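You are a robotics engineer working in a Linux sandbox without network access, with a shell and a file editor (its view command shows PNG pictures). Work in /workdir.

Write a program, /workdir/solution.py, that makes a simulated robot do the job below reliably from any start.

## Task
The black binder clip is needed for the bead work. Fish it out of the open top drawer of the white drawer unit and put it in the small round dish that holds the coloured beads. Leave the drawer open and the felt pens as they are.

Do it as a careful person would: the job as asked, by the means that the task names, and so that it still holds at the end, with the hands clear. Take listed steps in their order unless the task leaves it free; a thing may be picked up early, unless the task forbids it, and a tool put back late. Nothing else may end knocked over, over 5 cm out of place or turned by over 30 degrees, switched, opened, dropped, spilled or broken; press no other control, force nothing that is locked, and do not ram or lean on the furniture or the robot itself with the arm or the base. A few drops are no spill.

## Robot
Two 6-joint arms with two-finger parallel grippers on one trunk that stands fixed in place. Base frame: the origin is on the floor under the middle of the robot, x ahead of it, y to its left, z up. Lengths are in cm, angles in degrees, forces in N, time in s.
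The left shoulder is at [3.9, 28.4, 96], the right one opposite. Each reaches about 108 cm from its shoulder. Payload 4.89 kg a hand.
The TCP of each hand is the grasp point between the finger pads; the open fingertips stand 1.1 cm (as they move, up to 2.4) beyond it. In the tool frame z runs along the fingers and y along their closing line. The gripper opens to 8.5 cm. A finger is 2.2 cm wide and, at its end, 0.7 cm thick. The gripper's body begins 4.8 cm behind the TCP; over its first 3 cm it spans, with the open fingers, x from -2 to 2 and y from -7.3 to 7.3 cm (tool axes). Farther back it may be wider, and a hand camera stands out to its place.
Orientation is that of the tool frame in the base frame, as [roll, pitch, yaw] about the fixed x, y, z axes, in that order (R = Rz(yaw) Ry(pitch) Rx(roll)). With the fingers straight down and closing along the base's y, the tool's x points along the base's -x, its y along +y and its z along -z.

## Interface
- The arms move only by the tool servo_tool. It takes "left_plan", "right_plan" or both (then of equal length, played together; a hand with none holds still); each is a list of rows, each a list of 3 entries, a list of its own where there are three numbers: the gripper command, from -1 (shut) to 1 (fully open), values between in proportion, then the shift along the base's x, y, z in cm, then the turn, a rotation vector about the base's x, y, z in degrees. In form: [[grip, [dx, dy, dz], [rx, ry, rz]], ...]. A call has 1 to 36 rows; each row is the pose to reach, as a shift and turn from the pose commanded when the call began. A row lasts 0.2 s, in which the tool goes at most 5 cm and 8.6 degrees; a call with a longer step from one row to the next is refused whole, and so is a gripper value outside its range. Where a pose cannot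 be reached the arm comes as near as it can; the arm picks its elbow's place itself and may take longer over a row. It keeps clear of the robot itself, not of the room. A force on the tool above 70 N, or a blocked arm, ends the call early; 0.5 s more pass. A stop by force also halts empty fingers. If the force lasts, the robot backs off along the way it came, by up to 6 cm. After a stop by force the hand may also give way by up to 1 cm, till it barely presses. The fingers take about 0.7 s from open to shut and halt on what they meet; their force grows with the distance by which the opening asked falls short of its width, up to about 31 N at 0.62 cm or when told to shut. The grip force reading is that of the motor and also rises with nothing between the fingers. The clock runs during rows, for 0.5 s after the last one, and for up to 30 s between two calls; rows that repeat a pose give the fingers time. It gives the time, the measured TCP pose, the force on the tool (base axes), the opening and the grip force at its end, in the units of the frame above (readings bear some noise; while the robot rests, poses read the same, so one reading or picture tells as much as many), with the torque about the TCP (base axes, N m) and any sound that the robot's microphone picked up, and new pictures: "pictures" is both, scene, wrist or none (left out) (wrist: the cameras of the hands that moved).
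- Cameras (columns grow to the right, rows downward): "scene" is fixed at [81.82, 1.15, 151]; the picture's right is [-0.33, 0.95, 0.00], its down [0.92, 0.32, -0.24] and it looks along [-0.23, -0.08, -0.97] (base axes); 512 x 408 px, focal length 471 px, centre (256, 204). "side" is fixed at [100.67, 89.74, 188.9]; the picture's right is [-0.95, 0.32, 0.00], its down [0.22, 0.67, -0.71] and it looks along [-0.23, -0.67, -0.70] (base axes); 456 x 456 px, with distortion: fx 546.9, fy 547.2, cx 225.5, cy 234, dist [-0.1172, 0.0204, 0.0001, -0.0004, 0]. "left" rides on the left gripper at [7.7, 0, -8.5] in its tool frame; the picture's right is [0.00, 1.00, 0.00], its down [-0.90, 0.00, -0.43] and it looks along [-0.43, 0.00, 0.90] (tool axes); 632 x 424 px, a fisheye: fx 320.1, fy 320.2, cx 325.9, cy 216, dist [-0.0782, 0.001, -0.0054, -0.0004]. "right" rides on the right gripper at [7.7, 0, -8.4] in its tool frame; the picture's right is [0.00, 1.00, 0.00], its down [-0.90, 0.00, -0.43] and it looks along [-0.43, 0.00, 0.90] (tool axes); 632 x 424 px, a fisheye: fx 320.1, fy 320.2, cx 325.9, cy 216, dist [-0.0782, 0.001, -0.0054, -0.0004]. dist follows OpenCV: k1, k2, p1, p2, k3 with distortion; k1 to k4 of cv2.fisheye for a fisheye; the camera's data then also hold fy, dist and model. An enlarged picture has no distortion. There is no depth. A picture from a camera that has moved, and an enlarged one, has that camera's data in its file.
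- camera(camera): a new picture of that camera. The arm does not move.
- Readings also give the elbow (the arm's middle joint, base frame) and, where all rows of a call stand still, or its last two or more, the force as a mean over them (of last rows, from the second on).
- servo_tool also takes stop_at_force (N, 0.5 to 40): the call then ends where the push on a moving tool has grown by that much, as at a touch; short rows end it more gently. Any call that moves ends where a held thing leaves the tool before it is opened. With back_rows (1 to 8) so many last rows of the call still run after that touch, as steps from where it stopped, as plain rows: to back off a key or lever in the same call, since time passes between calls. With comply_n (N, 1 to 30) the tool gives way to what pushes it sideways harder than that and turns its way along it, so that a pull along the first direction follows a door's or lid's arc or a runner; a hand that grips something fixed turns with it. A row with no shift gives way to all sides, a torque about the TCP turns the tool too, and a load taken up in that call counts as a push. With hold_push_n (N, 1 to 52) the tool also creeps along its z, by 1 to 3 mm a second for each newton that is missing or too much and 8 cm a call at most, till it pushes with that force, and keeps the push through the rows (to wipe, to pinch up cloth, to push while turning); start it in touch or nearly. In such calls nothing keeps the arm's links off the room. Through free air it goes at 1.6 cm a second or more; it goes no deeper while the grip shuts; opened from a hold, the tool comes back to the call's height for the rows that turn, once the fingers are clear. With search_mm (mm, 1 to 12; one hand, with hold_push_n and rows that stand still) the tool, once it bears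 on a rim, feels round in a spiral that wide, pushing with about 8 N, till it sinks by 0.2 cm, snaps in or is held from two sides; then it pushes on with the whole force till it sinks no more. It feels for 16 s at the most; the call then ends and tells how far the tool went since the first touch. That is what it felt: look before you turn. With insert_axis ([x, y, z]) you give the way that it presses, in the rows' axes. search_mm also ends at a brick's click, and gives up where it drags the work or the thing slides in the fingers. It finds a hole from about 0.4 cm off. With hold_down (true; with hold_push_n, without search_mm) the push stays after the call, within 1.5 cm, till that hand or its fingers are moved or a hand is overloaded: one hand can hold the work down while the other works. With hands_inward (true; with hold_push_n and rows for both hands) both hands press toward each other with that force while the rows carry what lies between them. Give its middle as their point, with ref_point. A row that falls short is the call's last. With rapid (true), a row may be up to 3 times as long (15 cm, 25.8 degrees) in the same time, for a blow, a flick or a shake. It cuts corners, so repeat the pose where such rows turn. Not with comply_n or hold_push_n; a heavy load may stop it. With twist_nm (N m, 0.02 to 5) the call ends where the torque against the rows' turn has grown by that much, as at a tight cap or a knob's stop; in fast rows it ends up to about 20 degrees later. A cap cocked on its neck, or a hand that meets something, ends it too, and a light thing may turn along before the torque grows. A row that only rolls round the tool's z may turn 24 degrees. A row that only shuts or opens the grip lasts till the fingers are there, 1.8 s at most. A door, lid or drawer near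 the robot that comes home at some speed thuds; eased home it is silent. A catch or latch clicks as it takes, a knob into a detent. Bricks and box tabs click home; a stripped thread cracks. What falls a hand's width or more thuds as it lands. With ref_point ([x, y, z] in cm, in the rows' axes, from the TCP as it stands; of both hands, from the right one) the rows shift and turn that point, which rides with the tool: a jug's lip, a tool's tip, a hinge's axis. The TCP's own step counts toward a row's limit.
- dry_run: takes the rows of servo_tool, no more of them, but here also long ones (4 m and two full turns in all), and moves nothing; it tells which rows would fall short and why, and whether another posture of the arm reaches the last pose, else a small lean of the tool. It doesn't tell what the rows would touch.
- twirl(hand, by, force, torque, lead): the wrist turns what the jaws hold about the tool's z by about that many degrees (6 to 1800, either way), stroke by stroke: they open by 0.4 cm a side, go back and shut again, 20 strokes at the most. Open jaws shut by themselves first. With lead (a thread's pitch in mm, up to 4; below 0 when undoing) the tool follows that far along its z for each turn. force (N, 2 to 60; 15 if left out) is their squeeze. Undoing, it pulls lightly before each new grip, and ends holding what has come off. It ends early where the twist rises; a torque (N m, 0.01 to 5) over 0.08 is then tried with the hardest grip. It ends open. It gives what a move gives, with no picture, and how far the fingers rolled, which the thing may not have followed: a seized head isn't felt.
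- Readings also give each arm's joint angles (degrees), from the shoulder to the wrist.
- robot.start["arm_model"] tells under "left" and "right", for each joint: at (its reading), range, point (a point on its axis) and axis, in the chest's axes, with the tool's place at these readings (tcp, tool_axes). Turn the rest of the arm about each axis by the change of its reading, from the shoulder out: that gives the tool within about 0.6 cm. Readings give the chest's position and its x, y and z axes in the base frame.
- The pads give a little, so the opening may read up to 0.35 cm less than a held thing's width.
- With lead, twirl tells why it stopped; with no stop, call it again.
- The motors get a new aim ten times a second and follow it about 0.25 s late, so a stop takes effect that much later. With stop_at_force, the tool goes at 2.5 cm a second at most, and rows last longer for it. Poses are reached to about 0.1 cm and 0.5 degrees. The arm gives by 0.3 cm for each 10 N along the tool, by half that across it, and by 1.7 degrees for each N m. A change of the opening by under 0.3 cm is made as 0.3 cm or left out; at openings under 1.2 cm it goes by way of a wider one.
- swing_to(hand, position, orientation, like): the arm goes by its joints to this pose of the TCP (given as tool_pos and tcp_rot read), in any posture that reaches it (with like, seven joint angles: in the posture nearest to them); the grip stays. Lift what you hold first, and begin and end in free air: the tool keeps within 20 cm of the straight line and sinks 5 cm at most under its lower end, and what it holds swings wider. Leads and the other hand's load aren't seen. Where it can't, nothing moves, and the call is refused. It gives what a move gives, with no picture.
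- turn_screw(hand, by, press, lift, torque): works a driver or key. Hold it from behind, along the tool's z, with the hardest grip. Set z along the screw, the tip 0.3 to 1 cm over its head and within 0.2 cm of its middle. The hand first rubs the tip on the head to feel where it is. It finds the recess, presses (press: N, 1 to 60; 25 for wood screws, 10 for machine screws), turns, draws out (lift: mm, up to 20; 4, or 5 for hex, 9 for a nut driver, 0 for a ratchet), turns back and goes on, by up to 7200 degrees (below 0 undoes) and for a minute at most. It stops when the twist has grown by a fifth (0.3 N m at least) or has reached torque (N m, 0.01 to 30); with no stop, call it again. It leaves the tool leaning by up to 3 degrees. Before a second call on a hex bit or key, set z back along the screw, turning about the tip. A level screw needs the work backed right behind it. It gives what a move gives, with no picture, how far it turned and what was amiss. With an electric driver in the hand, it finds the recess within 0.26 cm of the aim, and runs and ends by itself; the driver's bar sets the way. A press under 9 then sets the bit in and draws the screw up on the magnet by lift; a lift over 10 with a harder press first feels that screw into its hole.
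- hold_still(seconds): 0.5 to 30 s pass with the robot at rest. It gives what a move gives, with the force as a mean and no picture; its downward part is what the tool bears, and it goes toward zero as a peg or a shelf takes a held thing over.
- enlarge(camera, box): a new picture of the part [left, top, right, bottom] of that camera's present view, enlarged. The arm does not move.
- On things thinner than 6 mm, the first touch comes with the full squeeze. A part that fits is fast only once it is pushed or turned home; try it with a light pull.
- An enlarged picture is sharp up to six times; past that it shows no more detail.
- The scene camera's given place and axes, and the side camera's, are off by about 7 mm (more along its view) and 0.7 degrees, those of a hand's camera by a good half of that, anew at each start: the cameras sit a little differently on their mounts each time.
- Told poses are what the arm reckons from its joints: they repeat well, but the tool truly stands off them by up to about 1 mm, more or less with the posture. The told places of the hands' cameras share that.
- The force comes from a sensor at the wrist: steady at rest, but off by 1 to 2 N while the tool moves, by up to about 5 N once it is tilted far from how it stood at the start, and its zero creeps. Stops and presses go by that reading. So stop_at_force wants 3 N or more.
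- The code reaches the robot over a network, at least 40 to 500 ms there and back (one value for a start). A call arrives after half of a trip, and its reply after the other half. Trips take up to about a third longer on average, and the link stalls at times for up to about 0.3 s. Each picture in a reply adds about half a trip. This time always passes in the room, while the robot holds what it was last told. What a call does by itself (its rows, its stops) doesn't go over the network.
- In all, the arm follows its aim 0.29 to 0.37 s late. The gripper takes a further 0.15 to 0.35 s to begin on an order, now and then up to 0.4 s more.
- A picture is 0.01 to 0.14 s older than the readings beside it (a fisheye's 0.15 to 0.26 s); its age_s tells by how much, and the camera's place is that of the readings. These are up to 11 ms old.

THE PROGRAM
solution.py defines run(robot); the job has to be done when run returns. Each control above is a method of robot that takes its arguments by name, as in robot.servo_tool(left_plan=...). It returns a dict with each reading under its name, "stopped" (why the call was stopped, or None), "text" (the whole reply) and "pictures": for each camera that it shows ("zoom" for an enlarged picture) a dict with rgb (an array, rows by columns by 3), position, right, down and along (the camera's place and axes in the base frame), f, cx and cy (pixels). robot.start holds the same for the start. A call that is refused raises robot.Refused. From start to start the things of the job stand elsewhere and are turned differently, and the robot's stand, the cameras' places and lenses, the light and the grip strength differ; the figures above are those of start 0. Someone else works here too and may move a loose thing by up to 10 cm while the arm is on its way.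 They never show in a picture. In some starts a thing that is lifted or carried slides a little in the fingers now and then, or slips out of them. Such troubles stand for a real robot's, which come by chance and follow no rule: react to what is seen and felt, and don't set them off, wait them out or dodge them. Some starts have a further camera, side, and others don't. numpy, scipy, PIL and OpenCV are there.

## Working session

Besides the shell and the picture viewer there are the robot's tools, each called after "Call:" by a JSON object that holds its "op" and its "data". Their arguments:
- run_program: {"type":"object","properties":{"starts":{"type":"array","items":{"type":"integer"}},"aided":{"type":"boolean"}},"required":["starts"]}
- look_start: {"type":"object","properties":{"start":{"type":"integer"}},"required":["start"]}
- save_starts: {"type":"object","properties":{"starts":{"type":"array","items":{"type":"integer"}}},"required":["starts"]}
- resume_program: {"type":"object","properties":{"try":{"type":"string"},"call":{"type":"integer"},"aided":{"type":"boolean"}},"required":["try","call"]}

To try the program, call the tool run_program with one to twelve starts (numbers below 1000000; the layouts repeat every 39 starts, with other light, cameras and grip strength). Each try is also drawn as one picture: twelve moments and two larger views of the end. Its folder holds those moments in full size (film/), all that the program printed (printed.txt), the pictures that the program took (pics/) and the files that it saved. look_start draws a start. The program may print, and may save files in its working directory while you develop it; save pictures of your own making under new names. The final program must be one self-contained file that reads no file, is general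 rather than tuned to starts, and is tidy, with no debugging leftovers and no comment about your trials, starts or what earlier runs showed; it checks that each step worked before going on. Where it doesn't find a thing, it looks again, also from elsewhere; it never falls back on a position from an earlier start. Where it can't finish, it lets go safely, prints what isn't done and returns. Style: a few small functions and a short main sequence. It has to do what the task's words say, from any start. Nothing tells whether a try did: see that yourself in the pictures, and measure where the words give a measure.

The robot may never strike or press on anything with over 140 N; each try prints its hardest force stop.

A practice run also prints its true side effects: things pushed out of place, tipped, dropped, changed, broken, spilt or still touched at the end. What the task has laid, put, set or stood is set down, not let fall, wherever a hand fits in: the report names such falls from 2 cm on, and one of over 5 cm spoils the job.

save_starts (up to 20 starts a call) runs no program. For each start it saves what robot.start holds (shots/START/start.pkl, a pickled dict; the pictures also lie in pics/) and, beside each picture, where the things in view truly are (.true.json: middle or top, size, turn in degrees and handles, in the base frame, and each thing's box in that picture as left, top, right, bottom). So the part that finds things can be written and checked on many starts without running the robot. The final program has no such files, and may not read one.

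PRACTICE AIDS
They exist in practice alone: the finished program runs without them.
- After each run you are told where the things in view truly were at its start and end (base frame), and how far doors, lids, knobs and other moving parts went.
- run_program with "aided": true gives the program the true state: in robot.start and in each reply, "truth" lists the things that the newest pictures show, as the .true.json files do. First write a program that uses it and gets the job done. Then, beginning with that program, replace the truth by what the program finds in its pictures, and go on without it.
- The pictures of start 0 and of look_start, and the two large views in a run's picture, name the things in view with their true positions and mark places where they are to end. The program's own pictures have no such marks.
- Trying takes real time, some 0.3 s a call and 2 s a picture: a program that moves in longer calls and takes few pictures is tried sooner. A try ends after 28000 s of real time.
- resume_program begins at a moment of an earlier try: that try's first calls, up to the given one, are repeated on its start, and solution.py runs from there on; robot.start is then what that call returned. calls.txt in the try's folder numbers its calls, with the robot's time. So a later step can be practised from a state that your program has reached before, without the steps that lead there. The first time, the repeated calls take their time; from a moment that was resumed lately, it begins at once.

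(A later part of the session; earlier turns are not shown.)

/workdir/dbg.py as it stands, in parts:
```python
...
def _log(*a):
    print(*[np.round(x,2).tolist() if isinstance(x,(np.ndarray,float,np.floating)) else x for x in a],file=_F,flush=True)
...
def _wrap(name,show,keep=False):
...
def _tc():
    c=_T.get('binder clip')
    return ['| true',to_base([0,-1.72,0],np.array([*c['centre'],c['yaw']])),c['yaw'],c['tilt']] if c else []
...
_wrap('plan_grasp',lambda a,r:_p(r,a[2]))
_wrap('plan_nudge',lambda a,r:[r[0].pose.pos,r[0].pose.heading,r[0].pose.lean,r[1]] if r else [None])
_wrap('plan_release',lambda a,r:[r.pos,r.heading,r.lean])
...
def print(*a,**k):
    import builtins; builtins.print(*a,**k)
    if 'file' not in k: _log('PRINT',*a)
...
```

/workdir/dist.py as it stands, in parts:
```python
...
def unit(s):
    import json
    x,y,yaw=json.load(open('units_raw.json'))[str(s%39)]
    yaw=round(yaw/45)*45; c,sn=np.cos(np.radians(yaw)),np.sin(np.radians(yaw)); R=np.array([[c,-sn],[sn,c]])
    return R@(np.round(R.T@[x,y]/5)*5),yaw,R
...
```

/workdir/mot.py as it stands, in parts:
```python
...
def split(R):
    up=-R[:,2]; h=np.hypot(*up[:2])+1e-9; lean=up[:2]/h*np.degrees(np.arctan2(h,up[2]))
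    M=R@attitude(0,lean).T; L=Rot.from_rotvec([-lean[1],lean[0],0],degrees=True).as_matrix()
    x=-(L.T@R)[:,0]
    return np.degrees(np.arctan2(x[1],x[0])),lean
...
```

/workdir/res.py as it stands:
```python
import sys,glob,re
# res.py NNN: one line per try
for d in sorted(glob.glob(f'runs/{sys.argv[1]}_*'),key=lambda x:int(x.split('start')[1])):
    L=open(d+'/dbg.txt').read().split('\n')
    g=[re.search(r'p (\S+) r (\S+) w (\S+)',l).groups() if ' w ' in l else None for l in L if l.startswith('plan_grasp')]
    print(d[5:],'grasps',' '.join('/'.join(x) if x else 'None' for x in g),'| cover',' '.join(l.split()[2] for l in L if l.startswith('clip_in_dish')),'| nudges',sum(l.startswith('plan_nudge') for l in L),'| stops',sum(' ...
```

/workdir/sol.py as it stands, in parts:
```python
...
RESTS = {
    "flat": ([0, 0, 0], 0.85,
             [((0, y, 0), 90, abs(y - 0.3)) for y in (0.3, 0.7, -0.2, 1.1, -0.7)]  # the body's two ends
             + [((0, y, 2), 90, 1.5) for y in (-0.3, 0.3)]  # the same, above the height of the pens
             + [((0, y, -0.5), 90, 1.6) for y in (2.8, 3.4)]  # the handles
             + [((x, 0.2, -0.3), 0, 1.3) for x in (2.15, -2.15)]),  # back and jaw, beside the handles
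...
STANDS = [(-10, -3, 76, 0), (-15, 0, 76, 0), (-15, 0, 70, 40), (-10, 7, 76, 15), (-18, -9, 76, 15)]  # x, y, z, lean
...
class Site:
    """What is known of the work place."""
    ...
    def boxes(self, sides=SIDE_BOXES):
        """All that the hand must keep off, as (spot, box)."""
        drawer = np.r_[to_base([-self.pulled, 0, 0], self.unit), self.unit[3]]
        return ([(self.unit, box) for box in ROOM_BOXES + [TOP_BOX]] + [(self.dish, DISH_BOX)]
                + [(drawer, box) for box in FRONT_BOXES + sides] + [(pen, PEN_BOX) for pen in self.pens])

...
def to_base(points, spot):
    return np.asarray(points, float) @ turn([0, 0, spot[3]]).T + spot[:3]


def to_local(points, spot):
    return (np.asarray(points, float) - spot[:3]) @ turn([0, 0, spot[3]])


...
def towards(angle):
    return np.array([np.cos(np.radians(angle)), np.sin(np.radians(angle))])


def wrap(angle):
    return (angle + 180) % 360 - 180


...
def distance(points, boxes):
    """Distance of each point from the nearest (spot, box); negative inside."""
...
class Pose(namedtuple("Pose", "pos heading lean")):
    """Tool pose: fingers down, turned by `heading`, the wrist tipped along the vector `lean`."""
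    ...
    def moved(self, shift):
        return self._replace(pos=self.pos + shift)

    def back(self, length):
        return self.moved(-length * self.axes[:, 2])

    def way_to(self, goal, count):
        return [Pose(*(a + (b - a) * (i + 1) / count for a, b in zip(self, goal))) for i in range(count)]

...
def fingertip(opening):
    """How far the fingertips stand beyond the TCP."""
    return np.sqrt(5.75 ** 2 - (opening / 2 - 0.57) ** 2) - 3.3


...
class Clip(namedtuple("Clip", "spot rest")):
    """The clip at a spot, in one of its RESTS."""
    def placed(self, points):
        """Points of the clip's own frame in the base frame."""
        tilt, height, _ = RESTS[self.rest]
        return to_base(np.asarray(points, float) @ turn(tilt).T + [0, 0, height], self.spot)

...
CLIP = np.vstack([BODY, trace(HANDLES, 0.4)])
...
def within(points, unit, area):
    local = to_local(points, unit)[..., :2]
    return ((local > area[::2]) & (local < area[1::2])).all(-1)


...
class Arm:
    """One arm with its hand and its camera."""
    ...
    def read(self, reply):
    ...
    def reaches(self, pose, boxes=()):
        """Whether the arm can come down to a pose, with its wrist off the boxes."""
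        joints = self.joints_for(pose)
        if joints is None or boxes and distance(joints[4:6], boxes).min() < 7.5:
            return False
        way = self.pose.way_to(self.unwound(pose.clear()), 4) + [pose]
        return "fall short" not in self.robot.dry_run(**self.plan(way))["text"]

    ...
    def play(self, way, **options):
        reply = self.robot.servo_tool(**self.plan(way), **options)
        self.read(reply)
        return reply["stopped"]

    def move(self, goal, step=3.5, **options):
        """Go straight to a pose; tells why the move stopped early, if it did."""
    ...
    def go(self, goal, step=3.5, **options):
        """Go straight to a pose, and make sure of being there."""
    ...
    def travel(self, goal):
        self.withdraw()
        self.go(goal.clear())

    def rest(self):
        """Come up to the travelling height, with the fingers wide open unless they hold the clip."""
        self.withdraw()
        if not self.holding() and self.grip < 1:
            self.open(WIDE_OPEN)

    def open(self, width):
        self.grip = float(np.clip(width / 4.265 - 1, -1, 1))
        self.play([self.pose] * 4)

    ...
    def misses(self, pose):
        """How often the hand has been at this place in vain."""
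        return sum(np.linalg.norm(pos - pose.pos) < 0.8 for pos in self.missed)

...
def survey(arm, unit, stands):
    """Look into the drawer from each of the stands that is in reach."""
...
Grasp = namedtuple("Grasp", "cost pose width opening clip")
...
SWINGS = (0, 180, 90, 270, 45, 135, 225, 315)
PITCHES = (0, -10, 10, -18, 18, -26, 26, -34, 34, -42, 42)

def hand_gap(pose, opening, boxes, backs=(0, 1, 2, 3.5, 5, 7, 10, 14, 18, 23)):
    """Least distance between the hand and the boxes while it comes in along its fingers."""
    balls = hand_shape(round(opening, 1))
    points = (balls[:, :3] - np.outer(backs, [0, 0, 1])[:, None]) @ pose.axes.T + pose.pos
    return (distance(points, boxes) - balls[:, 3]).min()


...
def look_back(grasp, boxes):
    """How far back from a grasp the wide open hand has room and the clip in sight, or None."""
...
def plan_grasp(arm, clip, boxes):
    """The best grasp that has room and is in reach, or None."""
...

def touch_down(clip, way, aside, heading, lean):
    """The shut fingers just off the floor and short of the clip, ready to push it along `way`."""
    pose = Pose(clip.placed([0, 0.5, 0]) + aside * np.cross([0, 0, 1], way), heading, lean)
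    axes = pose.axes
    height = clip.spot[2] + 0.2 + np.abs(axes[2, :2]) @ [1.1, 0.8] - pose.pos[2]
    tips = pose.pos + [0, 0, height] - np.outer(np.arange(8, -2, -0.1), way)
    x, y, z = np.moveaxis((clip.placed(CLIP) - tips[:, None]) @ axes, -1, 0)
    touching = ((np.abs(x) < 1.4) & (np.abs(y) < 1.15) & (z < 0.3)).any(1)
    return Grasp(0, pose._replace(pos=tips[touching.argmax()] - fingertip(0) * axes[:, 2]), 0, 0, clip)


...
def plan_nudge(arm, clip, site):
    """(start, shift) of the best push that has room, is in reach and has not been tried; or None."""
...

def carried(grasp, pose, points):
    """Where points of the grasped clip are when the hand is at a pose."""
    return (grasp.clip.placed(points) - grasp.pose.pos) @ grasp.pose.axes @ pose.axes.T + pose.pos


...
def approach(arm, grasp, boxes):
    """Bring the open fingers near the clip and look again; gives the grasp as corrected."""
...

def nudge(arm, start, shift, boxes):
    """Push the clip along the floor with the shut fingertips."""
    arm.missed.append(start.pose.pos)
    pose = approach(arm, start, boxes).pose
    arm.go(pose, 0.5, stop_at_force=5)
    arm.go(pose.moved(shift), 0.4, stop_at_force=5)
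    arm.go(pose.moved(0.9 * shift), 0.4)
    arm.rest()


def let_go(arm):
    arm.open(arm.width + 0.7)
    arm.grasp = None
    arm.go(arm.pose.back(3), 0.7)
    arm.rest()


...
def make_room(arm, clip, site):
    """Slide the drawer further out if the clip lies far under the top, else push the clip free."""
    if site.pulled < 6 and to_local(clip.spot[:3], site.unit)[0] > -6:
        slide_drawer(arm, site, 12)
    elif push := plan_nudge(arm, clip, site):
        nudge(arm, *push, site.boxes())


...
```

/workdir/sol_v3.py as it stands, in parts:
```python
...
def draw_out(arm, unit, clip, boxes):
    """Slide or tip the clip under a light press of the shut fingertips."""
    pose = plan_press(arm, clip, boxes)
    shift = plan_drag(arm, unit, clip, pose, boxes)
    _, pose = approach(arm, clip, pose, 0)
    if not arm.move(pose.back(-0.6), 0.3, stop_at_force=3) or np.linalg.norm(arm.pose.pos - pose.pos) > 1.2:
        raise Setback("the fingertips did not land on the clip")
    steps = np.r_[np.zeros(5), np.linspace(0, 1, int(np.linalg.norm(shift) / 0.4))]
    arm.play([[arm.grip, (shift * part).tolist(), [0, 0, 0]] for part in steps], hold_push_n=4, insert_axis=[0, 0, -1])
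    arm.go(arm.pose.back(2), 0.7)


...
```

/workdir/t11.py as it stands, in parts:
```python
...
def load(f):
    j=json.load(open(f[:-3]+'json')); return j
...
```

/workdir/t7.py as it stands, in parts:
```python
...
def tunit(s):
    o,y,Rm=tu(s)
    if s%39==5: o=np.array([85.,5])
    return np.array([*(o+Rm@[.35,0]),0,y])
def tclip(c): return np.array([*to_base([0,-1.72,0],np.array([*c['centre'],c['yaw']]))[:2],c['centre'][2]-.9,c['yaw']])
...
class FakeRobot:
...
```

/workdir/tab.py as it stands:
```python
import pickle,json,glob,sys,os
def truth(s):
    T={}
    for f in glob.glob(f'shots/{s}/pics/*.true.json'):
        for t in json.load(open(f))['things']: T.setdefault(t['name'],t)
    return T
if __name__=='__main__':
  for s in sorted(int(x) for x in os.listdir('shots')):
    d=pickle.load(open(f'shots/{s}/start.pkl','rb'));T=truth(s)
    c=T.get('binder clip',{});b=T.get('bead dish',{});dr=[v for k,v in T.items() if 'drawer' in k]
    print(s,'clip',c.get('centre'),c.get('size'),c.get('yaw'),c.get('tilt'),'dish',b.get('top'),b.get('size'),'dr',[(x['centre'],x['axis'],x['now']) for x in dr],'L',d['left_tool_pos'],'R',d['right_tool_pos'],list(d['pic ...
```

View /workdir/runs/021_start17/film.png

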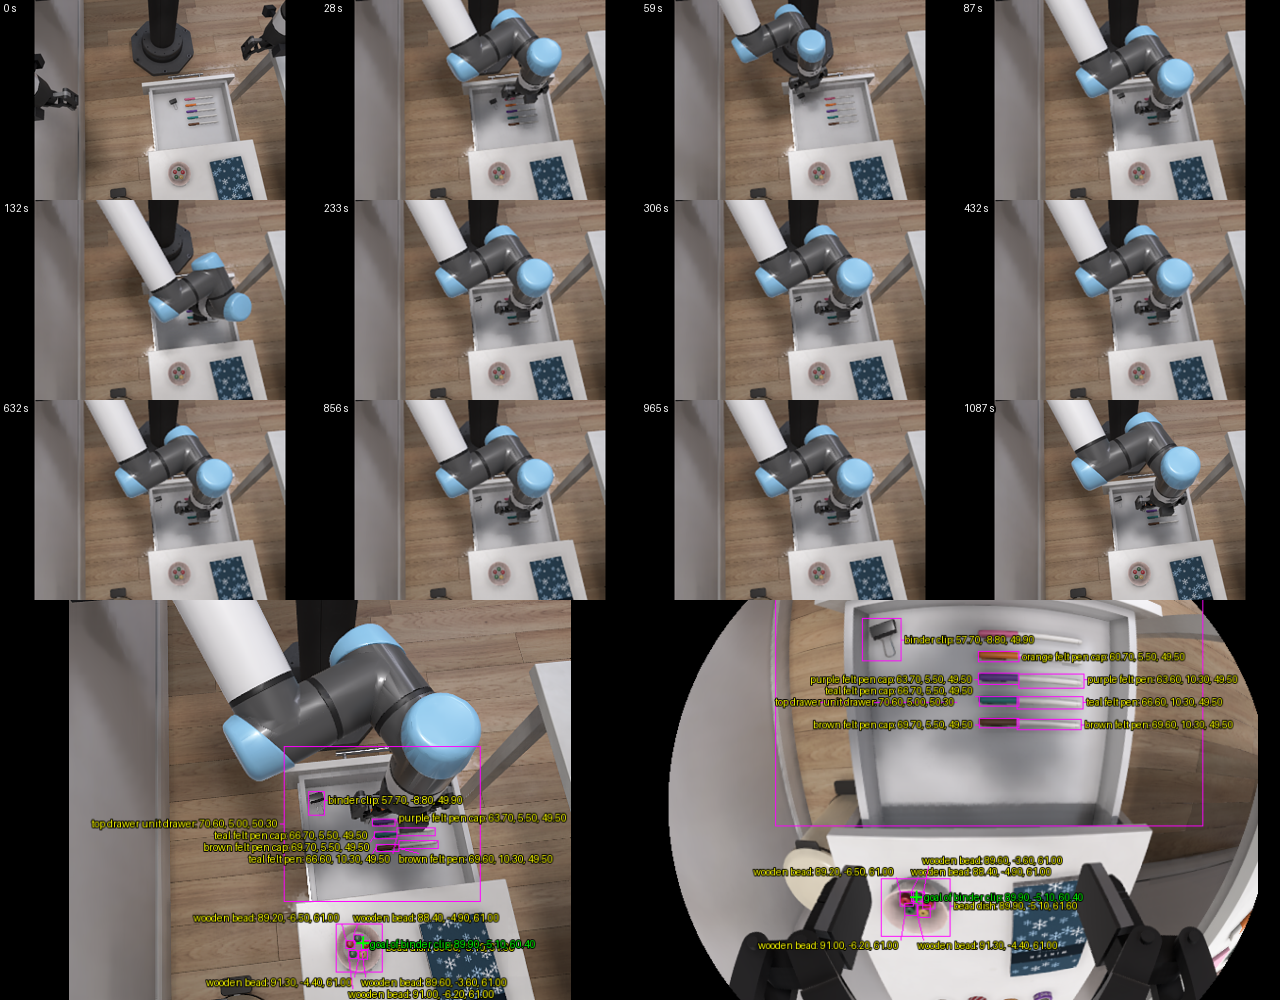

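```bash
cd /workdir && cat t19.py; tail -n 12 o_moved.txt o_fell2.txt; sed -n 1,60p t7.py
```

```text
from t7 import *
def push(clip,start,end,boxes):
    """quasi-static planar push"""
    spot=clip.spot.copy(); ax=start.axes; way=(end.pos-start.pos); L=np.linalg.norm(way); way/=L; walls=boxes[:-5]; pens=boxes[-5:]; pen=9; jam=0
    def apply(p,n,d):
        c=Clip(spot,clip.rest).placed([0,0.6,0]); r=(p-c)[:2]; t=r[0]*n[1]-r[1]*n[0]; lam=d/(1+t*t/2.2)
        da=np.degrees(lam*t/2.2); spot[3]+=da; c2=Clip(spot,clip.rest).placed([0,0.6,0]); spot[:2]+=c[:2]-c2[:2]+lam*n[:2]
    for s in np.arange(0,L,0.05):
        tip=start.pos+s*way+fingertip(0)*ax[:,2]
        for it in range(6):
            P=Clip(spot,clip.rest).placed(CLIP); q=(P-tip)@ax; d=np.min([1.1-abs(q[:,0]),.85-abs(q[:,1]),-q[:,2]],axis=0); i=d.argmax(); hit=d[i]>0.002
            if hit:
                k=np.argmin([1.1-abs(q[i,0]),.85-abs(q[i,1])]); n=ax[:,k]*np.sign(q[i,k]); n[2]=0; n/=np.linalg.norm(n); n=n+1.0*way; n/=np.linalg.norm(n); apply(P[i],n,d[i])
            P=Clip(spot,clip.rest).placed(CLIP); D=distance(P,walls); i=D.argmin()
            if D[i]<-0.002:
                g=np.array([distance(P[i]+e,walls)-distance(P[i]-e,walls) for e in np.eye(3)[:2]*.01]); 
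                if np.linalg.norm(g)>0: apply(P[i],g/np.linalg.norm(g),-D[i])
            elif not hit: break
        else: jam+=1
        pen=min(pen,distance(P,pens).min())
    return Clip(spot,clip.rest),pen,jam
def trial(job):
    s,mode,seed=job; rng=np.random.default_rng(seed)
    r=FakeRobot(); r.start=pickle.load(open(f'shots/{s}/start.pkl','rb')); arm=Arm(r,'right'); T=truth(s); u=tunit(s)
    site=Site(u); site.dish=np.array([*T['bead dish']['top'][:2],60,0]); site.pens=[np.array([*to_base([-22.5+3*i,.5,49],u),u[3]+102]) for i in range(5)]; boxes=site.boxes()
    while True:
        spot=tclip(T['binder clip']); spot[2]=49; rest='flat'
        if mode=='moved': spot[:2]+=rng.uniform(4,10)*towards(rng.uniform(0,360))
        if mode=='fell': spot=np.array([*to_base([rng.uniform(-26,2),rng.uniform(-16,16),49],u),rng.uniform(0,360)]); rest=list(RESTS)[seed%3]
        clip=Clip(spot,rest)
        if (distance(clip.placed(CLIP),boxes).min()>0.05 and within(spot[:3],u,(-26.9,20,-16.6,16.6))): break
    out=''
    for k in range(5):
        out+=' %s %d %s'%(to_local(clip.spot[:3],u)[:2].round(),wrap(clip.spot[3]-u[3]),rest[-4:] if k==0 else '')
        g=plan_grasp(arm,clip,boxes)
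        if not(g and g.cost<6) and to_local(clip.spot[:3],u)[0]>-6 and not site.pulled:
            out+=' SLIDE'; site.pulled=12; d=np.r_[-12*towards(u[3]),0,0]; site.pens=[p+d for p in site.pens]; boxes=site.boxes(); clip=Clip(clip.spot+d,rest); g=plan_grasp(arm,clip,boxes)
        if g and g.cost<(6,7,8,10,20)[k]: return '%d %d%s OK c %.1f'%(seed,s,out,g.cost)
        t=time.time()
        p=plan_nudge(arm,clip,site)
        if not p: return '%d %d%s FAIL(%s) %.0fs'%(seed,s,out,g and g.cost,time.time()-t)
        a=p[0].pose; b=a.moved(p[1]); arm.missed.append(a.pos)
        t=time.time()-t; clip,pen,jam=push(clip,a,b,boxes); out+='[push %d lean %d pen %.1f jam %d %.0fs]'%(bearing(b.pos-a.pos),np.linalg.norm(a.lean),pen,jam,t)
    return '%d %d%s LOOP'%(seed,s,out)
if __name__=='__main__':
  from multiprocessing import Pool
  mode=sys.argv[1]; idx=[i for i,l in enumerate(open(f'o_{mode}.txt')) if 'FAIL' in l or float(l.split(' c ')[1].split(']')[0])>6]
  for l in Pool().imap(trial,[(i%39,mode,i) for i in idx]): print(l,flush=True)
==> o_moved.txt <==
27 [-18.  -7.] -147 flat [G sk 0 p 0 r 0 w 3.2 op 4.4 gap 2.5 c 0.3] 3s
28 [-17. -14.] 13 flat [G sk 0 p 18 r 0 w 3.2 op 4.4 gap 1.2 c 2.7] 1s
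29 [-5. -9.] 50 flat [G sk 0 p -10 r 0 w 3.2 op 4.4 gap 1.4 c 0.6] 2s
30 [4. 1.] -124 flat SLIDE(None) [G sk 0 p 0 r 0 w 3.2 op 4.4 gap 2.9 c 0.2] 3s
31 [ 3. -9.] 104 flat SLIDE(8.1) [G sk 0 p 0 r 0 w 3.2 op 4.4 gap 2.1 c 0.1] 3s
32 [ -9. -11.] 102 flat [G sk 0 p 10 r 4 w 3.3 op 4.5 gap 0.9 c 2.7] 1s
33 [ 4. -9.] -43 flat SLIDE(None) [G sk 0 p 0 r 0 w 3.2 op 4.4 gap 2.1 c 0.1] 3s
34 [-1. -7.] 117 flat [G sk -15 p -26 r -0 w 3.5 op 4.7 gap 1.2 c 4.9] 1s
35 [-16.  -6.] -153 flat [G sk 0 p 0 r 0 w 3.2 op 4.4 gap 1.4 c 0.3] 3s
36 [-10. -14.] 24 flat [G sk 0 p 18 r 0 w 3.2 op 4.4 gap 1.2 c 2.7] 1s
37 [-13.  -8.] -163 flat [G sk 0 p 0 r 0 w 3.2 op 4.4 gap 3.7 c 0.2] 3s
38 [-21. -11.] -102 flat [G sk 0 p 0 r 0 w 2.1 op 3.3 gap 1.1 c 3.4] 1s

==> o_fell2.txt <==
89 11 [-10.   9.] -96  end[push 14 lean 15 pen 0.8 jam 0 2s] [-10.   9.] -94 [push -30 lean 0 pen 0.9 jam 0 2s] [-9.  8.] -116  OK c 7.3
92 14 [-17. -15.] -51  end[push 135 lean 14 pen 5.7 jam 6 2s] [-20. -12.] -12  OK c 3.7
97 19 [-7. -2.] -172 back[push 29 lean 14 pen 0.6 jam 4 0s] [-2.  1.] -152  SLIDE OK c 0.3
98 20 [ 0. 11.] 25  end SLIDE[push -165 lean 0 pen 6.2 jam 0 0s] [-16.  10.] -13 [push 0 lean 0 pen 6.2 jam 0 0s] [-14.  10.] 17  OK c 6.0
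106 28 [  2. -15.] 44 back SLIDE[push 120 lean 30 pen 9.0 jam 0 3s] [-12. -13.] 99 [push 29 lean 14 pen 9.0 jam 0 0s] [ -7. -10.] 119  OK c 0.5
118 1 [ 0. 14.] 99 back SLIDE[push -135 lean 15 pen 8.0 jam 2 1s] [-15.  13.] 63  OK c 6.6
123 6 [ -7. -14.] 79 flat[push 45 lean 42 pen 4.7 jam 9 1s] [-6. -9.] -8  OK c 2.9
130 13 [-13. -14.] 110 back[push 44 lean 30 pen 6.0 jam 0 0s] [-10. -10.] 108  OK c 0.2
136 19 [-22. -14.] 41 back[push 75 lean 29 pen 9.0 jam 0 2s] [-23. -13.] 58 [push 29 lean 29 pen 8.8 jam 0 2s] [-22. -13.] 35 [push 29 lean 29 pen 6.7 jam 0 0s] [-17. -10.] -18  OK c 0.1
139 22 [-24.  14.] 31 back FAIL(None) 1s
143 26 [-14.  15.] -177  end[push -14 lean 42 pen -0.0 jam 1 0s] [-10.  14.] 157 [push -45 lean 30 pen 1.2 jam 0 0s] [-6. 10.] 147  OK c 0.4
149 32 [-5. -1.] 71  end SLIDE[push 15 lean 30 pen 0.3 jam 0 0s] [-16.  -1.] 67  OK c 3.1
import sol,pickle,time,sys,numpy as np
from sol import *
from tab import truth
from dist import unit as tu
class R: pass
def tunit(s):
    o,y,Rm=tu(s)
    if s%39==5: o=np.array([85.,5])
    return np.array([*(o+Rm@[.35,0]),0,y])
def tclip(c): return np.array([*to_base([0,-1.72,0],np.array([*c['centre'],c['yaw']]))[:2],c['centre'][2]-.9,c['yaw']])
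def desc(arm,g,boxes): p=g.pose; h=p.heading; return 'sk %d p %.0f r %.0f w %.1f op %.1f gap %.1f c %.1f'%(round(wrap(4*(h-g.clip.spot[3]))/4),p.lean@towards(h),p.lean@towards(h+90),g.width,g.opening,hand_gap(p,g.opening,boxes),g.cost)
class FakeRobot:
    def hold_still(s,**k): return s.start
    def dry_run(s,**k): return {'text':''}
def trial(job):
    s,mode,seed=job; rng=np.random.default_rng(seed)
    r=FakeRobot(); r.start=pickle.load(open(f'shots/{s}/start.pkl','rb')); arm=Arm(r,'right'); T=truth(s); u=tunit(s)
    dish=np.array([*T['bead dish']['top'][:2],60,0])
    site=Site(u); site.dish=dish; site.pens=[np.array([*to_base([-22.5+3*i,.5,49],u),u[3]+102]) for i in range(5)]; boxes=site.boxes()
    while True:
        spot=tclip(T['binder clip']); spot[2]=49; rest='flat'
        if mode=='moved': spot[:2]+=rng.uniform(4,10)*towards(rng.uniform(0,360))
        if mode=='fell': spot=np.array([*to_base([rng.uniform(-26,2),rng.uniform(-16,16),49],u),rng.uniform(0,360)]); rest=list(RESTS)[seed%3]
        clip=Clip(spot,rest)
        if mode=='start' or (distance(clip.placed(CLIP),boxes).min()>0.05 and within(spot[:3],u,(-26.9,20,-16.6,16.6))): break
    t=time.time(); out='%s %d %s'%(to_local(spot[:3],u)[:2].round(),wrap(spot[3]-u[3]),rest)
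    g=plan_grasp(arm,clip,boxes)
    if not(g and g.cost<5) and to_local(spot[:3],u)[0]>-6:
        out+=' SLIDE(%s)'%(g and '%.1f'%g.cost); plan_slide(arm,site,12); site.pulled=12; d=np.r_[-12*towards(u[3]),0,0]; site.pens=[p+d for p in site.pens]; boxes=site.boxes(); clip=Clip(spot+d,rest); g=plan_grasp(arm,clip,boxes)
    if g:
        out+=' [G %s]'%desc(arm,g,boxes)
        if mode=='start' or seed<12:
            arm.pose=arm.unwound(g.pose); arm.grasp=g; p=plan_release(arm,dish); n=np.diff(carried(g,p,[(0,0,0),(0,0,1)]),axis=0)[0]
            out+=' rel h %d lean %.0f low %.2f incl %.0f r %.1f'%(p.heading,np.linalg.norm(p.lean),carried(g,p,CLIP)[:,2].min(),np.degrees(np.arccos(min(1,n[2]))),np.linalg.norm(carried(g,p,CLIP)[:,:2]-dish[:2],axis=1).max())
    else: out+=' FAIL'
    return '%d %s %.0fs'%(s,out,time.time()-t)
if __name__=='__main__':
  from multiprocessing import Pool
  mode=sys.argv[1]; n=int(sys.argv[2])
  for l in Pool().imap(trial,[(i%39,mode,i) for i in (range(n) if len(sys.argv)<4 else map(int,sys.argv[3:]))]): print(l,flush=True)
```

```bash
cd /workdir && cat runs/021_start17/calls.txt | sed -n 1,90p | cut -c1-110; ls runs/021_start17 | head; ls shots | head -3
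```

```text
1 1.2 s hold_still
2 1.4 s camera
3 3.5 s hold_still
4 6.2 s servo_tool
5 6.4 s dry_run
6 10.1 s servo_tool
7 10.3 s camera
8 10.7 s camera
9 14.7 s camera
10 15.6 s camera
11 16.1 s dry_run
12 18.7 s servo_tool
13 19.0 s camera
14 19.4 s enlarge
15 19.8 s dry_run
16 22.1 s servo_tool
17 22.3 s camera
18 22.9 s enlarge
19 24.5 s enlarge
20 25.4 s enlarge
21 26.2 s dry_run
22 27.7 s servo_tool
23 27.9 s camera
24 28.3 s enlarge
25 34.8 s dry_run
26 35.1 s dry_run
27 35.4 s dry_run
28 37.0 s servo_tool
29 39.1 s servo_tool
30 39.4 s camera
31 39.7 s enlarge
32 42.6 s servo_tool
33 44.3 s servo_tool
34 46.6 s servo_tool
35 51.5 s servo_tool
36 53.0 s servo_tool
37 55.9 s servo_tool
38 58.5 s servo_tool
39 58.8 s dry_run
40 60.9 s servo_tool
41 61.1 s camera
42 61.7 s enlarge
43 62.7 s enlarge
44 63.6 s enlarge
45 64.5 s dry_run
46 66.0 s servo_tool
47 66.3 s camera
48 66.7 s enlarge
49 70.5 s hold_still
50 70.8 s camera
51 73.1 s hold_still
52 74.4 s servo_tool
53 74.6 s dry_run
54 75.9 s servo_tool
55 76.2 s camera
56 76.5 s camera
57 79.1 s camera
58 80.1 s camera
59 80.5 s dry_run
60 83.2 s servo_tool
61 83.4 s camera
62 83.9 s enlarge
63 84.3 s dry_run
64 86.6 s servo_tool
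65 86.8 s camera
66 87.5 s enlarge
67 88.5 s enlarge
68 89.4 s enlarge
69 90.4 s dry_run
70 91.9 s servo_tool
71 92.1 s camera
72 92.5 s enlarge
73 105.0 s dry_run
74 105.3 s dry_run
75 105.5 s dry_run
76 105.8 s dry_run
77 106.0 s dry_run
78 106.3 s dry_run
79 106.5 s dry_run
80 106.8 s dry_run
81 107.3 s dry_run
82 107.6 s dry_run
83 107.8 s dry_run
84 108.1 s dry_run
85 108.3 s dry_run
86 108.6 s dry_run
87 108.8 s dry_run
88 109.1 s dry_run
89 109.6 s dry_run
90 109.8 s dry_run
calls.txt
dbg.txt
film
film.png
pics
printed.txt
solution.py
views.pkl
0
1
10
```

```bash
cd /workdir && grep -n servo runs/021_start17/calls.txt | sed -n 15,40p | cut -c1-60; cat > exp_drag.py <<'EOF'


import os
def _press(clip,point,heading,lean):
    pose=Pose(clip.placed(point),heading,lean); ax=pose.axes
    tips=pose.pos+np.outer(np.arange(4,-2,-0.05),[0,0,1])
    x,y,z=np.moveaxis((clip.placed(CLIP)-tips[:,None])@ax,-1,0)
    touching=((np.abs(x)<1.1)&(np.abs(y)<0.8)&(z<0)).any(1)
    tip=tips[touching.argmax()]
    return pose._replace(pos=tip-fingertip(0)*ax[:,2]), tip[2]-np.abs(ax[2,:2])@[1.1,.8]-clip.spot[2]
def _run(robot):
    S=pickle.load(open('/workdir/shots/17/start.pkl','rb'))
    robot.start=dict(robot.start,arm_model=S['arm_model']); robot.start.setdefault('chest position',S['chest position'])
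    arm=Arm(robot,'right'); site=Site(np.array([80.35,4.92,0,0.])); site.dish=np.array([89.8,-5.1,60,0]); boxes=site.boxes()
    for n,(point,F) in enumerate([((0,3,-.5),5),((0,0,.3),5),((0,3,-.5),3)]):
        arm.rest(); next(survey(arm,site.unit,STANDS[1:])); c=_T['binder clip']
        clip=Clip(np.array([*to_base([0,-1.72,0],np.array([*c['centre'],c['yaw']]))[:2],49,c['yaw']]),'flat'); _log('CLIP',clip.spot,c['tilt'])
        way=np.r_[towards([30,0,-30][n]),0]; ok=None
        for lean,ang,hd in product((0,10,15,20,25,30,35),range(0,360,15),range(0,360,15)):
            if lean==0 and ang: continue
            p,low=_press(clip,point,hd,lean*towards(ang))
            if low>0.15 and all(hand_gap(p.moved(k*way),0,boxes,(0,2,5))>.4 for k in (0,2,4)) and arm.reaches(p,boxes): ok=p; break
        _log('PRESS',ok,low)
        if not ok: continue
        arm.travel(p); arm.open(0); arm.go(p.back(3),2); arm.move(p.back(-.3),.3,stop_at_force=3)
        p=arm.pose; arm.play([p]*3,hold_push_n=F); p=arm.pose; arm.move(p.moved(4*way),.4,hold_push_n=F)
    arm.rest(); next(survey(arm,site.unit,STANDS[1:])); _log('END',*_tc())
EOF
cat sol.py dbg.py exp_drag.py > solution.py
```

```text
40:40 60.9 s servo_tool
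46:46 66.0 s servo_tool
52:52 74.4 s servo_tool
54:54 75.9 s servo_tool
60:60 83.2 s servo_tool
64:64 86.6 s servo_tool
70:70 91.9 s servo_tool
91:91 111.7 s servo_tool
92:92 114.0 s servo_tool
95:95 117.9 s servo_tool
96:96 119.6 s servo_tool
97:97 121.9 s servo_tool
98:98 124.8 s servo_tool
99:99 126.1 s servo_tool
100:100 129.2 s servo_tool
101:101 131.8 s servo_tool
103:103 134.2 s servo_tool
108:108 148.8 s servo_tool
113:113 162.9 s servo_tool
118:118 179.4 s servo_tool
123:123 196.6 s servo_tool
127:127 200.0 s servo_tool
132:132 215.6 s servo_tool
137:137 234.8 s servo_tool
142:142 250.0 s servo_tool
147:147 267.5 s servo_tool
```

Call:
{"op": "resume_program", "data": {"try": "021_start17", "call": 103, "aided": true}}

```text
start 17: the program ran to its end; ended at 213 s after 40 calls; force stops 0; side effects: none; picture: runs/022_start17/film.png
truly, at the start (base frame, cm): binder clip middle [59.7, -1.9, 49.9], turned -73.0 degrees; bead dish top [89.9, -5.1, 60.4], turned -116.0 degrees; pink felt pen middle [57.8, 10.3, 49.5], turned -168.0 degrees; orange felt pen middle [60.8, 10.3, 49.5], turned -168.0 degrees; purple felt pen middle [63.8, 10.3, 49.5], turned -168.0 degrees; teal felt pen middle [66.8, 10.3, 49.5], turned -168.0 degrees; brown felt pen middle [69.8, 10.3, 49.5], turned -168.0 degrees; pink felt pen cap middle [57.9, 5.5, 49.5], turned -170.0 degrees; orange felt pen cap middle [60.9, 5.5, 49.5], turned -170.0 degrees; purple felt pen cap middle [63.9, 5.5, 49.5], turned -170.0 degrees; teal felt pen cap middle [66.9, 5.5, 49.5], turned -170.0 degrees; top drawer unit drawer middle [70.8, 5.0, 50.3], slid to 30.0 (shut 0.0, open 45.5); brown felt pen cap middle [69.9, 5.5, 49.5], turned -170.0 degrees
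truly, at the end (base frame, cm): binder clip middle [68.6, -8.8, 49.9], turned -77.0 degrees; bead dish top [89.9, -5.1, 60.4], turned -116.0 degrees; top drawer unit drawer middle [70.6, 5.0, 50.3], slid to 30.18 (shut 0.0, open 45.5); teal felt pen cap middle [66.7, 5.5, 49.5], turned -170.0 degrees; purple felt pen cap middle [63.7, 5.5, 49.5], turned -170.0 degrees; brown felt pen cap middle [69.7, 5.5, 49.5], turned -170.0 degrees; orange felt pen cap middle [60.7, 5.5, 49.5], turned -170.0 degrees; teal felt pen middle [66.6, 10.3, 49.5], turned -168.0 degrees; purple felt pen middle [63.6, 10.3, 49.5], turned -168.0 degrees; brown felt pen middle [69.6, 10.3, 49.5], turned -168.0 degrees; pink felt pen cap middle [57.7, 5.5, 49.5], turned -170.0 degrees; orange felt pen middle [60.6, 10.3, 49.5], turned -168.0 degrees; pink felt pen middle [57.6, 10.3, 49.5], turned -168.0 degrees; wooden bead middle [88.4, -4.9, 61.0], turned -116.0 degrees; wooden bead middle [89.6, -3.6, 61.0], turned -116.0 degrees; bead dish middle [89.9, -5.1, 61.6], turned -116.0 degrees
truly, parts that move: top drawer unit drawer slides from 0 (shut) to 455 (open) mm: 300 at the start, 300 to 301.8 on the way, 301.8 at the end; cover of the winter sticker book turns from 0 (shut) to 183 (open) degrees: -0 at the start, -0 to -0 on the way, -0 at the end
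```

```bash
cd /workdir && cut -c1-220 runs/022_start17/dbg.txt
```

```text
   mv t 137.1 [65.29, 4.94, 75.96] w 8.51 F [0.3, 0.4, -0.3] 
CLIP [56.02, -9.19, 49.0, -77.0] 0
PRESS Pose(pos=array([58.94719368, -8.51206265, 51.87167808]), heading=75, lean=array([0., 0.])) 0.45
   mv t 140.9 [58.95, -8.51, 68.47] w 8.51 F [0.1, 0.9, 0.1] 
   mv t 143.6 [58.95, -8.5, 68.52] w 0.0 F [0.0, 1.2, -0.2] 
   mv t 146.1 [58.97, -8.55, 54.85] w 0.0 F [-1.2, 0.3, 0.0] 
   mv t 149.2 [59.01, -8.55, 52.08] w 0.0 F [-0.1, 0.5, 0.2] stopped in row 12 (right hand): the force on the tool changed by as mu
   mv t 150.7 [59.06, -8.53, 52.08] w 0.0 F [-1.2, 0.2, 5.3] 
   mv t 153.9 [62.52, -6.57, 52.09] w 0.0 F [-1.6, 0.2, 5.2] 
   mv t 156.8 [62.47, -6.47, 68.31] w 0.0 F [-1.0, 0.5, -0.3] 
   mv t 159.7 [62.47, -6.47, 68.3] w 8.47 F [-0.9, 0.7, -0.1] 
   mv t 163.2 [65.3, 4.94, 76.0] w 8.47 F [-0.3, 0.6, -0.1] 
CLIP [59.52, -7.29, 49.0, -77.0] 0
PRESS Pose(pos=array([59.52408349, -7.28691581, 52.97167808]), heading=0, lean=array([0., 0.])) 1.55
   mv t 165.9 [59.59, -7.26, 68.47] w 8.47 F [-0.4, 1.1, 0.2] 
   mv t 168.8 [59.6, -7.25, 68.51] w 0.0 F [-0.6, 0.5, 0.1] 
   mv t 171.3 [59.45, -7.31, 55.95] w 0.0 F [-0.9, 1.1, 0.5] 
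   mv t 174.4 [59.62, -7.32, 53.09] w 0.0 F [0.1, 1.4, 1.2] stopped in row 12 (right hand): the force on the tool changed by as mu
   mv t 175.9 [59.64, -7.31, 53.08] w 0.0 F [-0.8, 1.1, 5.5] 
   mv t 179.2 [63.56, -7.28, 53.08] w 0.0 F [-1.1, 0.3, 5.3] 
   mv t 181.9 [63.66, -7.3, 68.32] w 0.0 F [-0.4, 1.4, 0.3] 
   mv t 184.4 [63.65, -7.3, 68.31] w 8.51 F [-0.5, 1.1, 0.0] 
   mv t 186.7 [65.35, 4.87, 76.03] w 8.51 F [-0.3, 0.2, -0.3] 
CLIP [63.52, -7.29, 49.0, -77.0] 0
PRESS Pose(pos=array([66.44719368, -6.61206265, 51.87167808]), heading=75, lean=array([0., 0.])) 0.45
   mv t 190.6 [66.51, -6.63, 68.47] w 8.51 F [-0.9, 1.0, 0.5] 
   mv t 193.1 [66.5, -6.6, 68.47] w 0.0 F [-0.8, 1.0, -0.3] 
   mv t 195.6 [66.39, -6.6, 54.86] w 0.0 F [-0.2, 0.4, 0.7] 
   mv t 198.6 [66.52, -6.6, 52.08] w 0.0 F [-0.4, 0.8, 0.5] stopped in row 12 (right hand): the force on the tool changed by as mu
   mv t 200.1 [66.55, -6.59, 52.08] w 0.0 F [-1.2, 0.7, 4.5] 
   mv t 203.2 [69.93, -8.55, 52.06] w 0.0 F [-1.0, 1.3, 3.4] 
   mv t 206.1 [69.98, -8.58, 68.38] w 0.0 F [0.6, 0.8, -0.3] 
   mv t 208.8 [69.97, -8.58, 68.36] w 8.51 F [0.3, 0.4, 0.1] 
   mv t 212.3 [65.36, 4.9, 76.07] w 8.51 F [0.3, 0.3, 0.1] 
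END | true [66.92, -9.19, 49.9] -77.0 0
```

```bash
cd /workdir && cp sol.py sol_v7.py && cat edlib.py && python3 - <<'EOF'
s=open('sol.py').read()
a=s.index('def touch_down('); b=s.index('def carried(')
s=s[:a]+'''def press_on(clip, point, heading, lean):
    """The shut fingertips resting on the clip above one of its points; None if they meet the floor first."""
    pose = Pose(clip.placed(point), heading, lean)
    axes, tips = pose.axes, pose.pos + np.outer(np.arange(5, -1, -0.05), [0, 0, 1])
    x, y, z = np.moveaxis((clip.placed(CLIP) - tips[:, None]) @ axes, -1, 0)
    tip = tips[((np.abs(x) < 1.1) & (np.abs(y) < 0.7) & (z < 0)).any(1).argmax()]
    if tip[2] - np.abs(axes[2, :2]) @ [1.1, 0.8] < clip.spot[2] + 0.15:
        return None
    return Grasp(0, pose._replace(pos=tip - fingertip(0) * axes[:, 2]), 0, 0, clip)


def useful_shifts(clip, boxes):
    """The dozen shifts of the clip that gain the most room and spare pens and walls."""
    found = []
    for angle, length in product(range(0, 360, 15), (3, 6, 9)):
        shift = np.r_[length * towards(angle), 0]
        gaps = distance(clip.placed(CLIP) + np.linspace(0, shift, 7)[:, None], boxes).min(1)
        if gaps[1:].min() > np.clip(gaps[0], -0.2, 0.3) - 0.1:
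            room = distance(clip.placed([0, 0.5, 0]) + shift + [(0, 0, 0), (0, 0, 6)], boxes).min(initial=6)
            found.append((length / 10 - room - min(gaps[-1], 1), shift))
    return [shift for _, shift in sorted(found, key=lambda item: item[0])[:12]]


def plan_drag(arm, clip, site):
    """(start, shift) of a drag that has room, is in reach and has not been tried; or None."""
    def fits(*poses):
        return all(hand_gap(pose, 0, boxes) > 0.4 for pose in poses) and arm.reaches(poses[-1], boxes)

    boxes = site.boxes()
    shifts = useful_shifts(clip, boxes)
    leans = [np.zeros(2)] + [lean * towards(site.unit[3] + angle) for lean in (12, 24) for angle in SWINGS]
    for lean, point, swing in product(leans, PRESS_POINTS if shifts else [], SWINGS):
        start = press_on(clip, point, site.unit[3] + swing, lean)
        if start and not arm.misses(start.pose) and look_back(start, boxes) and fits(start.pose):
            for shift in shifts:
                if fits(*start.pose.way_to(start.pose.moved(shift), 4)):
                    return start, shift
    return None


'''+s[b:]
a=s.index('def nudge('); b=s.index('def let_go(')
s=s[:a]+'''def drag(arm, start, shift, boxes):
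    """Press the shut fingertips lightly on the clip and draw it along the floor, as long as they stay on it."""
    arm.missed.append(start.pose.pos)
    pose = approach(arm, start, boxes).pose
    arm.move(pose.back(-0.3), 0.3, stop_at_force=3)
    for part in (0, 0.25, 0.25, 0.25, 0.25):
        if arm.pose.pos[2] < pose.pos[2] - 0.2 or arm.move(arm.pose.moved(part * shift), 0.4, hold_push_n=4):
            break
    arm.rest()


'''+s[b:]
s=s.replace('''    elif push := plan_nudge(arm, clip, site):
        nudge(arm, *push, site.boxes())''','''    elif way := plan_drag(arm, clip, site):
        drag(arm, *way, site.boxes())''').replace("else push the clip free","else drag the clip free")
s=s.replace('''PITCHES = (0,''','''PRESS_POINTS = [(x, y, -0.125 * y) for x in (0, 0.8, -0.8) for y in (0, 3.2)]
PITCHES = (0,''')
open('sol.py','w').write(s)
d=open('dbg.py').read().replace("_wrap('plan_nudge'","_wrap('plan_drag'"); open('dbg.py','w').write(d)
r=open('res.py').read().replace('plan_nudge','plan_drag').replace('nudges','drags'); open('res.py','w').write(r)
EOF
cat > t23.py <<'EOF'
from t7 import *
def trial(job):
    s,mode,seed=job; rng=np.random.default_rng(seed)
    r=FakeRobot(); r.start=pickle.load(open(f'shots/{s}/start.pkl','rb')); arm=Arm(r,'right'); T=truth(s); u=tunit(s)
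    site=Site(u); site.dish=np.array([*T['bead dish']['top'][:2],60,0]); site.pens=[np.array([*to_base([-22.5+3*i,.5,49],u),u[3]+102]) for i in range(5)]; boxes=site.boxes()
    while True:
        spot=tclip(T['binder clip']); spot[2]=49; rest='flat'
        if mode=='moved': spot[:2]+=rng.uniform(4,10)*towards(rng.uniform(0,360))
        if mode=='fell': spot=np.array([*to_base([rng.uniform(-26,2),rng.uniform(-16,16),49],u),rng.uniform(0,360)]); rest=list(RESTS)[seed%3]
        if mode=='corner': spot=np.array([*to_base([rng.uniform(-26,-21),rng.uniform(-16,-12),49],u),rng.uniform(0,360)])
        if mode=='wall': spot=np.array([*to_base([rng.uniform(-26,0),rng.uniform(13,16)*(1,-1)[seed%2],49],u),rng.uniform(0,360)])
        clip=Clip(spot,rest)
        if (distance(clip.placed(CLIP),boxes).min()>0.05 and within(spot[:3],u,(-26.9,20,-16.6,16.6))): break
    out=''
    for k in range(5):
        out+=' %s %d %s'%(to_local(clip.spot[:3],u)[:2].round(),wrap(clip.spot[3]-u[3]),rest[-4:] if k==0 else '')
        g=plan_grasp(arm,clip,boxes)
        if g and g.cost<(6,7,8,10,20)[k]: return '%d %d%s OK c %.1f'%(seed,s,out,g.cost)
        if to_local(clip.spot[:3],u)[0]>-6 and not site.pulled:
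            out+=' SLIDE'; site.pulled=12; d=np.r_[-12*towards(u[3]),0,0]; site.pens=[p+d for p in site.pens]; boxes=site.boxes(); clip=Clip(clip.spot+d,rest); continue
        t=time.time()
        p=plan_drag(arm,clip,site)
        if not p: return '%d %d%s FAIL(%s) %.0fs'%(seed,s,out,g and g.cost,time.time()-t)
        a=p[0].pose; arm.missed.append(a.pos)
        clip=Clip(clip.spot+np.r_[p[1],0],rest); out+='[lean %d z %.1f %.0fs]'%(round(np.linalg.norm(a.lean)),a.pos[2],time.time()-t)
    return '%d %d%s LOOP'%(seed,s,out)
if __name__=='__main__':
  from multiprocessing import Pool
  mode=sys.argv[1]
  if mode in('moved','fell'): idx=[i for i,l in enumerate(open(f'o_{mode}.txt')) if 'FAIL' in l or float(l.split(' c ')[1].split(']')[0])>6]
  else: idx=range(int(sys.argv[2]))
  for l in Pool().imap(trial,[(i%39,mode,i) for i in idx]): print(l,flush=True)
EOF
export OMP_NUM_THREADS=1 OPENBLAS_NUM_THREADS=1; time python3 t23.py corner 40
```

```text
class Ed:
    def __init__(e,f='sol.py'): e.f=f; e.s=open(f).read()
    def rep(e,a,b):
        assert e.s.count(a)==1,(e.s.count(a),a); e.s=e.s.replace(a,b)
    def between(e,a,b,new):
        i=e.s.index(a); j=e.s.index(b,i) if b else len(e.s); e.s=e.s[:i]+new+e.s[j:]
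    def save(e): open(e.f,'w').write(e.s)
0 0 [-23. -15.] 14 flat[lean 0 z 51.8 0s] [-19. -11.] 14  OK c 0.2
1 1 [-25. -14.] -6 flat[lean 0 z 51.8 0s] [-19. -11.] -6  OK c 0.2
2 2 [-26. -14.] -97 flat[lean 12 z 51.7 0s] [-21.  -9.] -97  OK c 0.5
3 3 [-24. -14.] -49 flat[lean 0 z 51.8 0s] [-20.  -9.] -49  OK c 0.3
4 4 [-21. -14.] -8 flat OK c 3.8
5 5 [-21. -13.] 84 flat OK c 4.5
6 6 [-24. -12.] -132 flat[lean 0 z 53.0 0s] [-22. -11.] -132  OK c 1.8
7 7 [-23. -12.] -80 flat[lean 0 z 53.0 0s] [-21. -10.] -80  OK c 1.7
8 8 [-22. -13.] 140 flat OK c 1.3
9 9 [-22. -13.] -30 flat OK c 3.7
10 10 [-21. -13.] 121 flat OK c 3.7
11 11 [-22. -14.] -6 flat OK c 5.9
12 12 [-24. -14.] -26 flat[lean 0 z 51.8 0s] [-19. -10.] -26  OK c 0.1
13 13 [-22. -13.] -68 flat[lean 0 z 53.0 0s] [-20. -10.] -68  OK c 1.3
14 14 [-22. -15.] -107 flat OK c 4.4
15 15 [-23. -13.] 123 flat OK c 3.5
16 16 [-23. -14.] 33 flat[lean 0 z 53.0 0s] [-19. -10.] 33  OK c 0.3
17 17 [-24. -14.] -94 flat[lean 0 z 51.8 0s] [-19. -11.] -94  OK c 2.3
18 18 [-25. -15.] -94 flat[lean 24 z 52.5 1s] [-21. -11.] -94  OK c 2.2
19 19 [-22. -14.] 112 flat[lean 0 z 53.0 0s] [-18. -10.] 112  OK c 0.3
20 20 [-23. -14.] 25 flat[lean 0 z 53.0 0s] [-19. -10.] 25  OK c 0.3
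21 21 [-22. -14.] -104 flat OK c 5.3
22 22 [-23. -14.] -4 flat[lean 0 z 53.0 0s] [-18. -10.] -4  OK c 0.2
23 23 [-23. -13.] 46 flat OK c 5.4
24 24 [-26. -13.] -96 flat[lean 12 z 51.7 0s] [-21. -10.] -96  OK c 1.5
25 25 [-21. -13.] 43 flat OK c 4.2
26 26 [-24. -15.] 24 flat[lean 0 z 51.8 0s] [-19. -11.] 24  OK c 0.3
27 27 [-23. -15.] 43 flat[lean 0 z 53.0 0s] [-18. -11.] 43  OK c 0.3
28 28 [-22. -12.] -84 flat OK c 5.9
29 29 [-24. -14.] 8 flat[lean 0 z 51.8 0s] [-20. -10.] 8  OK c 0.4
30 30 [-23. -13.] -47 flat OK c 3.9
31 31 [-24. -13.] 14 flat[lean 0 z 53.0 0s] [-18. -10.] 14  OK c 0.2
32 32 [-24. -13.] -9 flat[lean 0 z 53.0 0s] [-19. -10.] -9  OK c 0.2
33 33 [-24. -14.] -33 flat[lean 0 z 51.9 0s] [-19. -11.] -33  OK c 0.1
34 34 [-23. -14.] -76 flat[lean 0 z 53.0 0s] [-19. -10.] -76  OK c 0.4
35 35 [-24. -14.] -23 flat[lean 0 z 51.8 0s] [-20. -10.] -23  OK c 0.4
36 36 [-25. -13.] -28 flat[lean 0 z 51.8 0s] [-19. -10.] -28  OK c 0.1
37 37 [-22. -13.] 24 flat[lean 0 z 53.0 0s] [-20. -11.] 24  OK c 1.1
38 38 [-23. -12.] 14 flat[lean 0 z 53.0 0s] [-20. -11.] 14  OK c 0.8
39 0 [-24. -14.] -75 flat[lean 0 z 51.8 0s] [-19. -11.] -75  OK c 2.5
real	1m16.569s
user	2m12.387s
sys	0m14.687s
```

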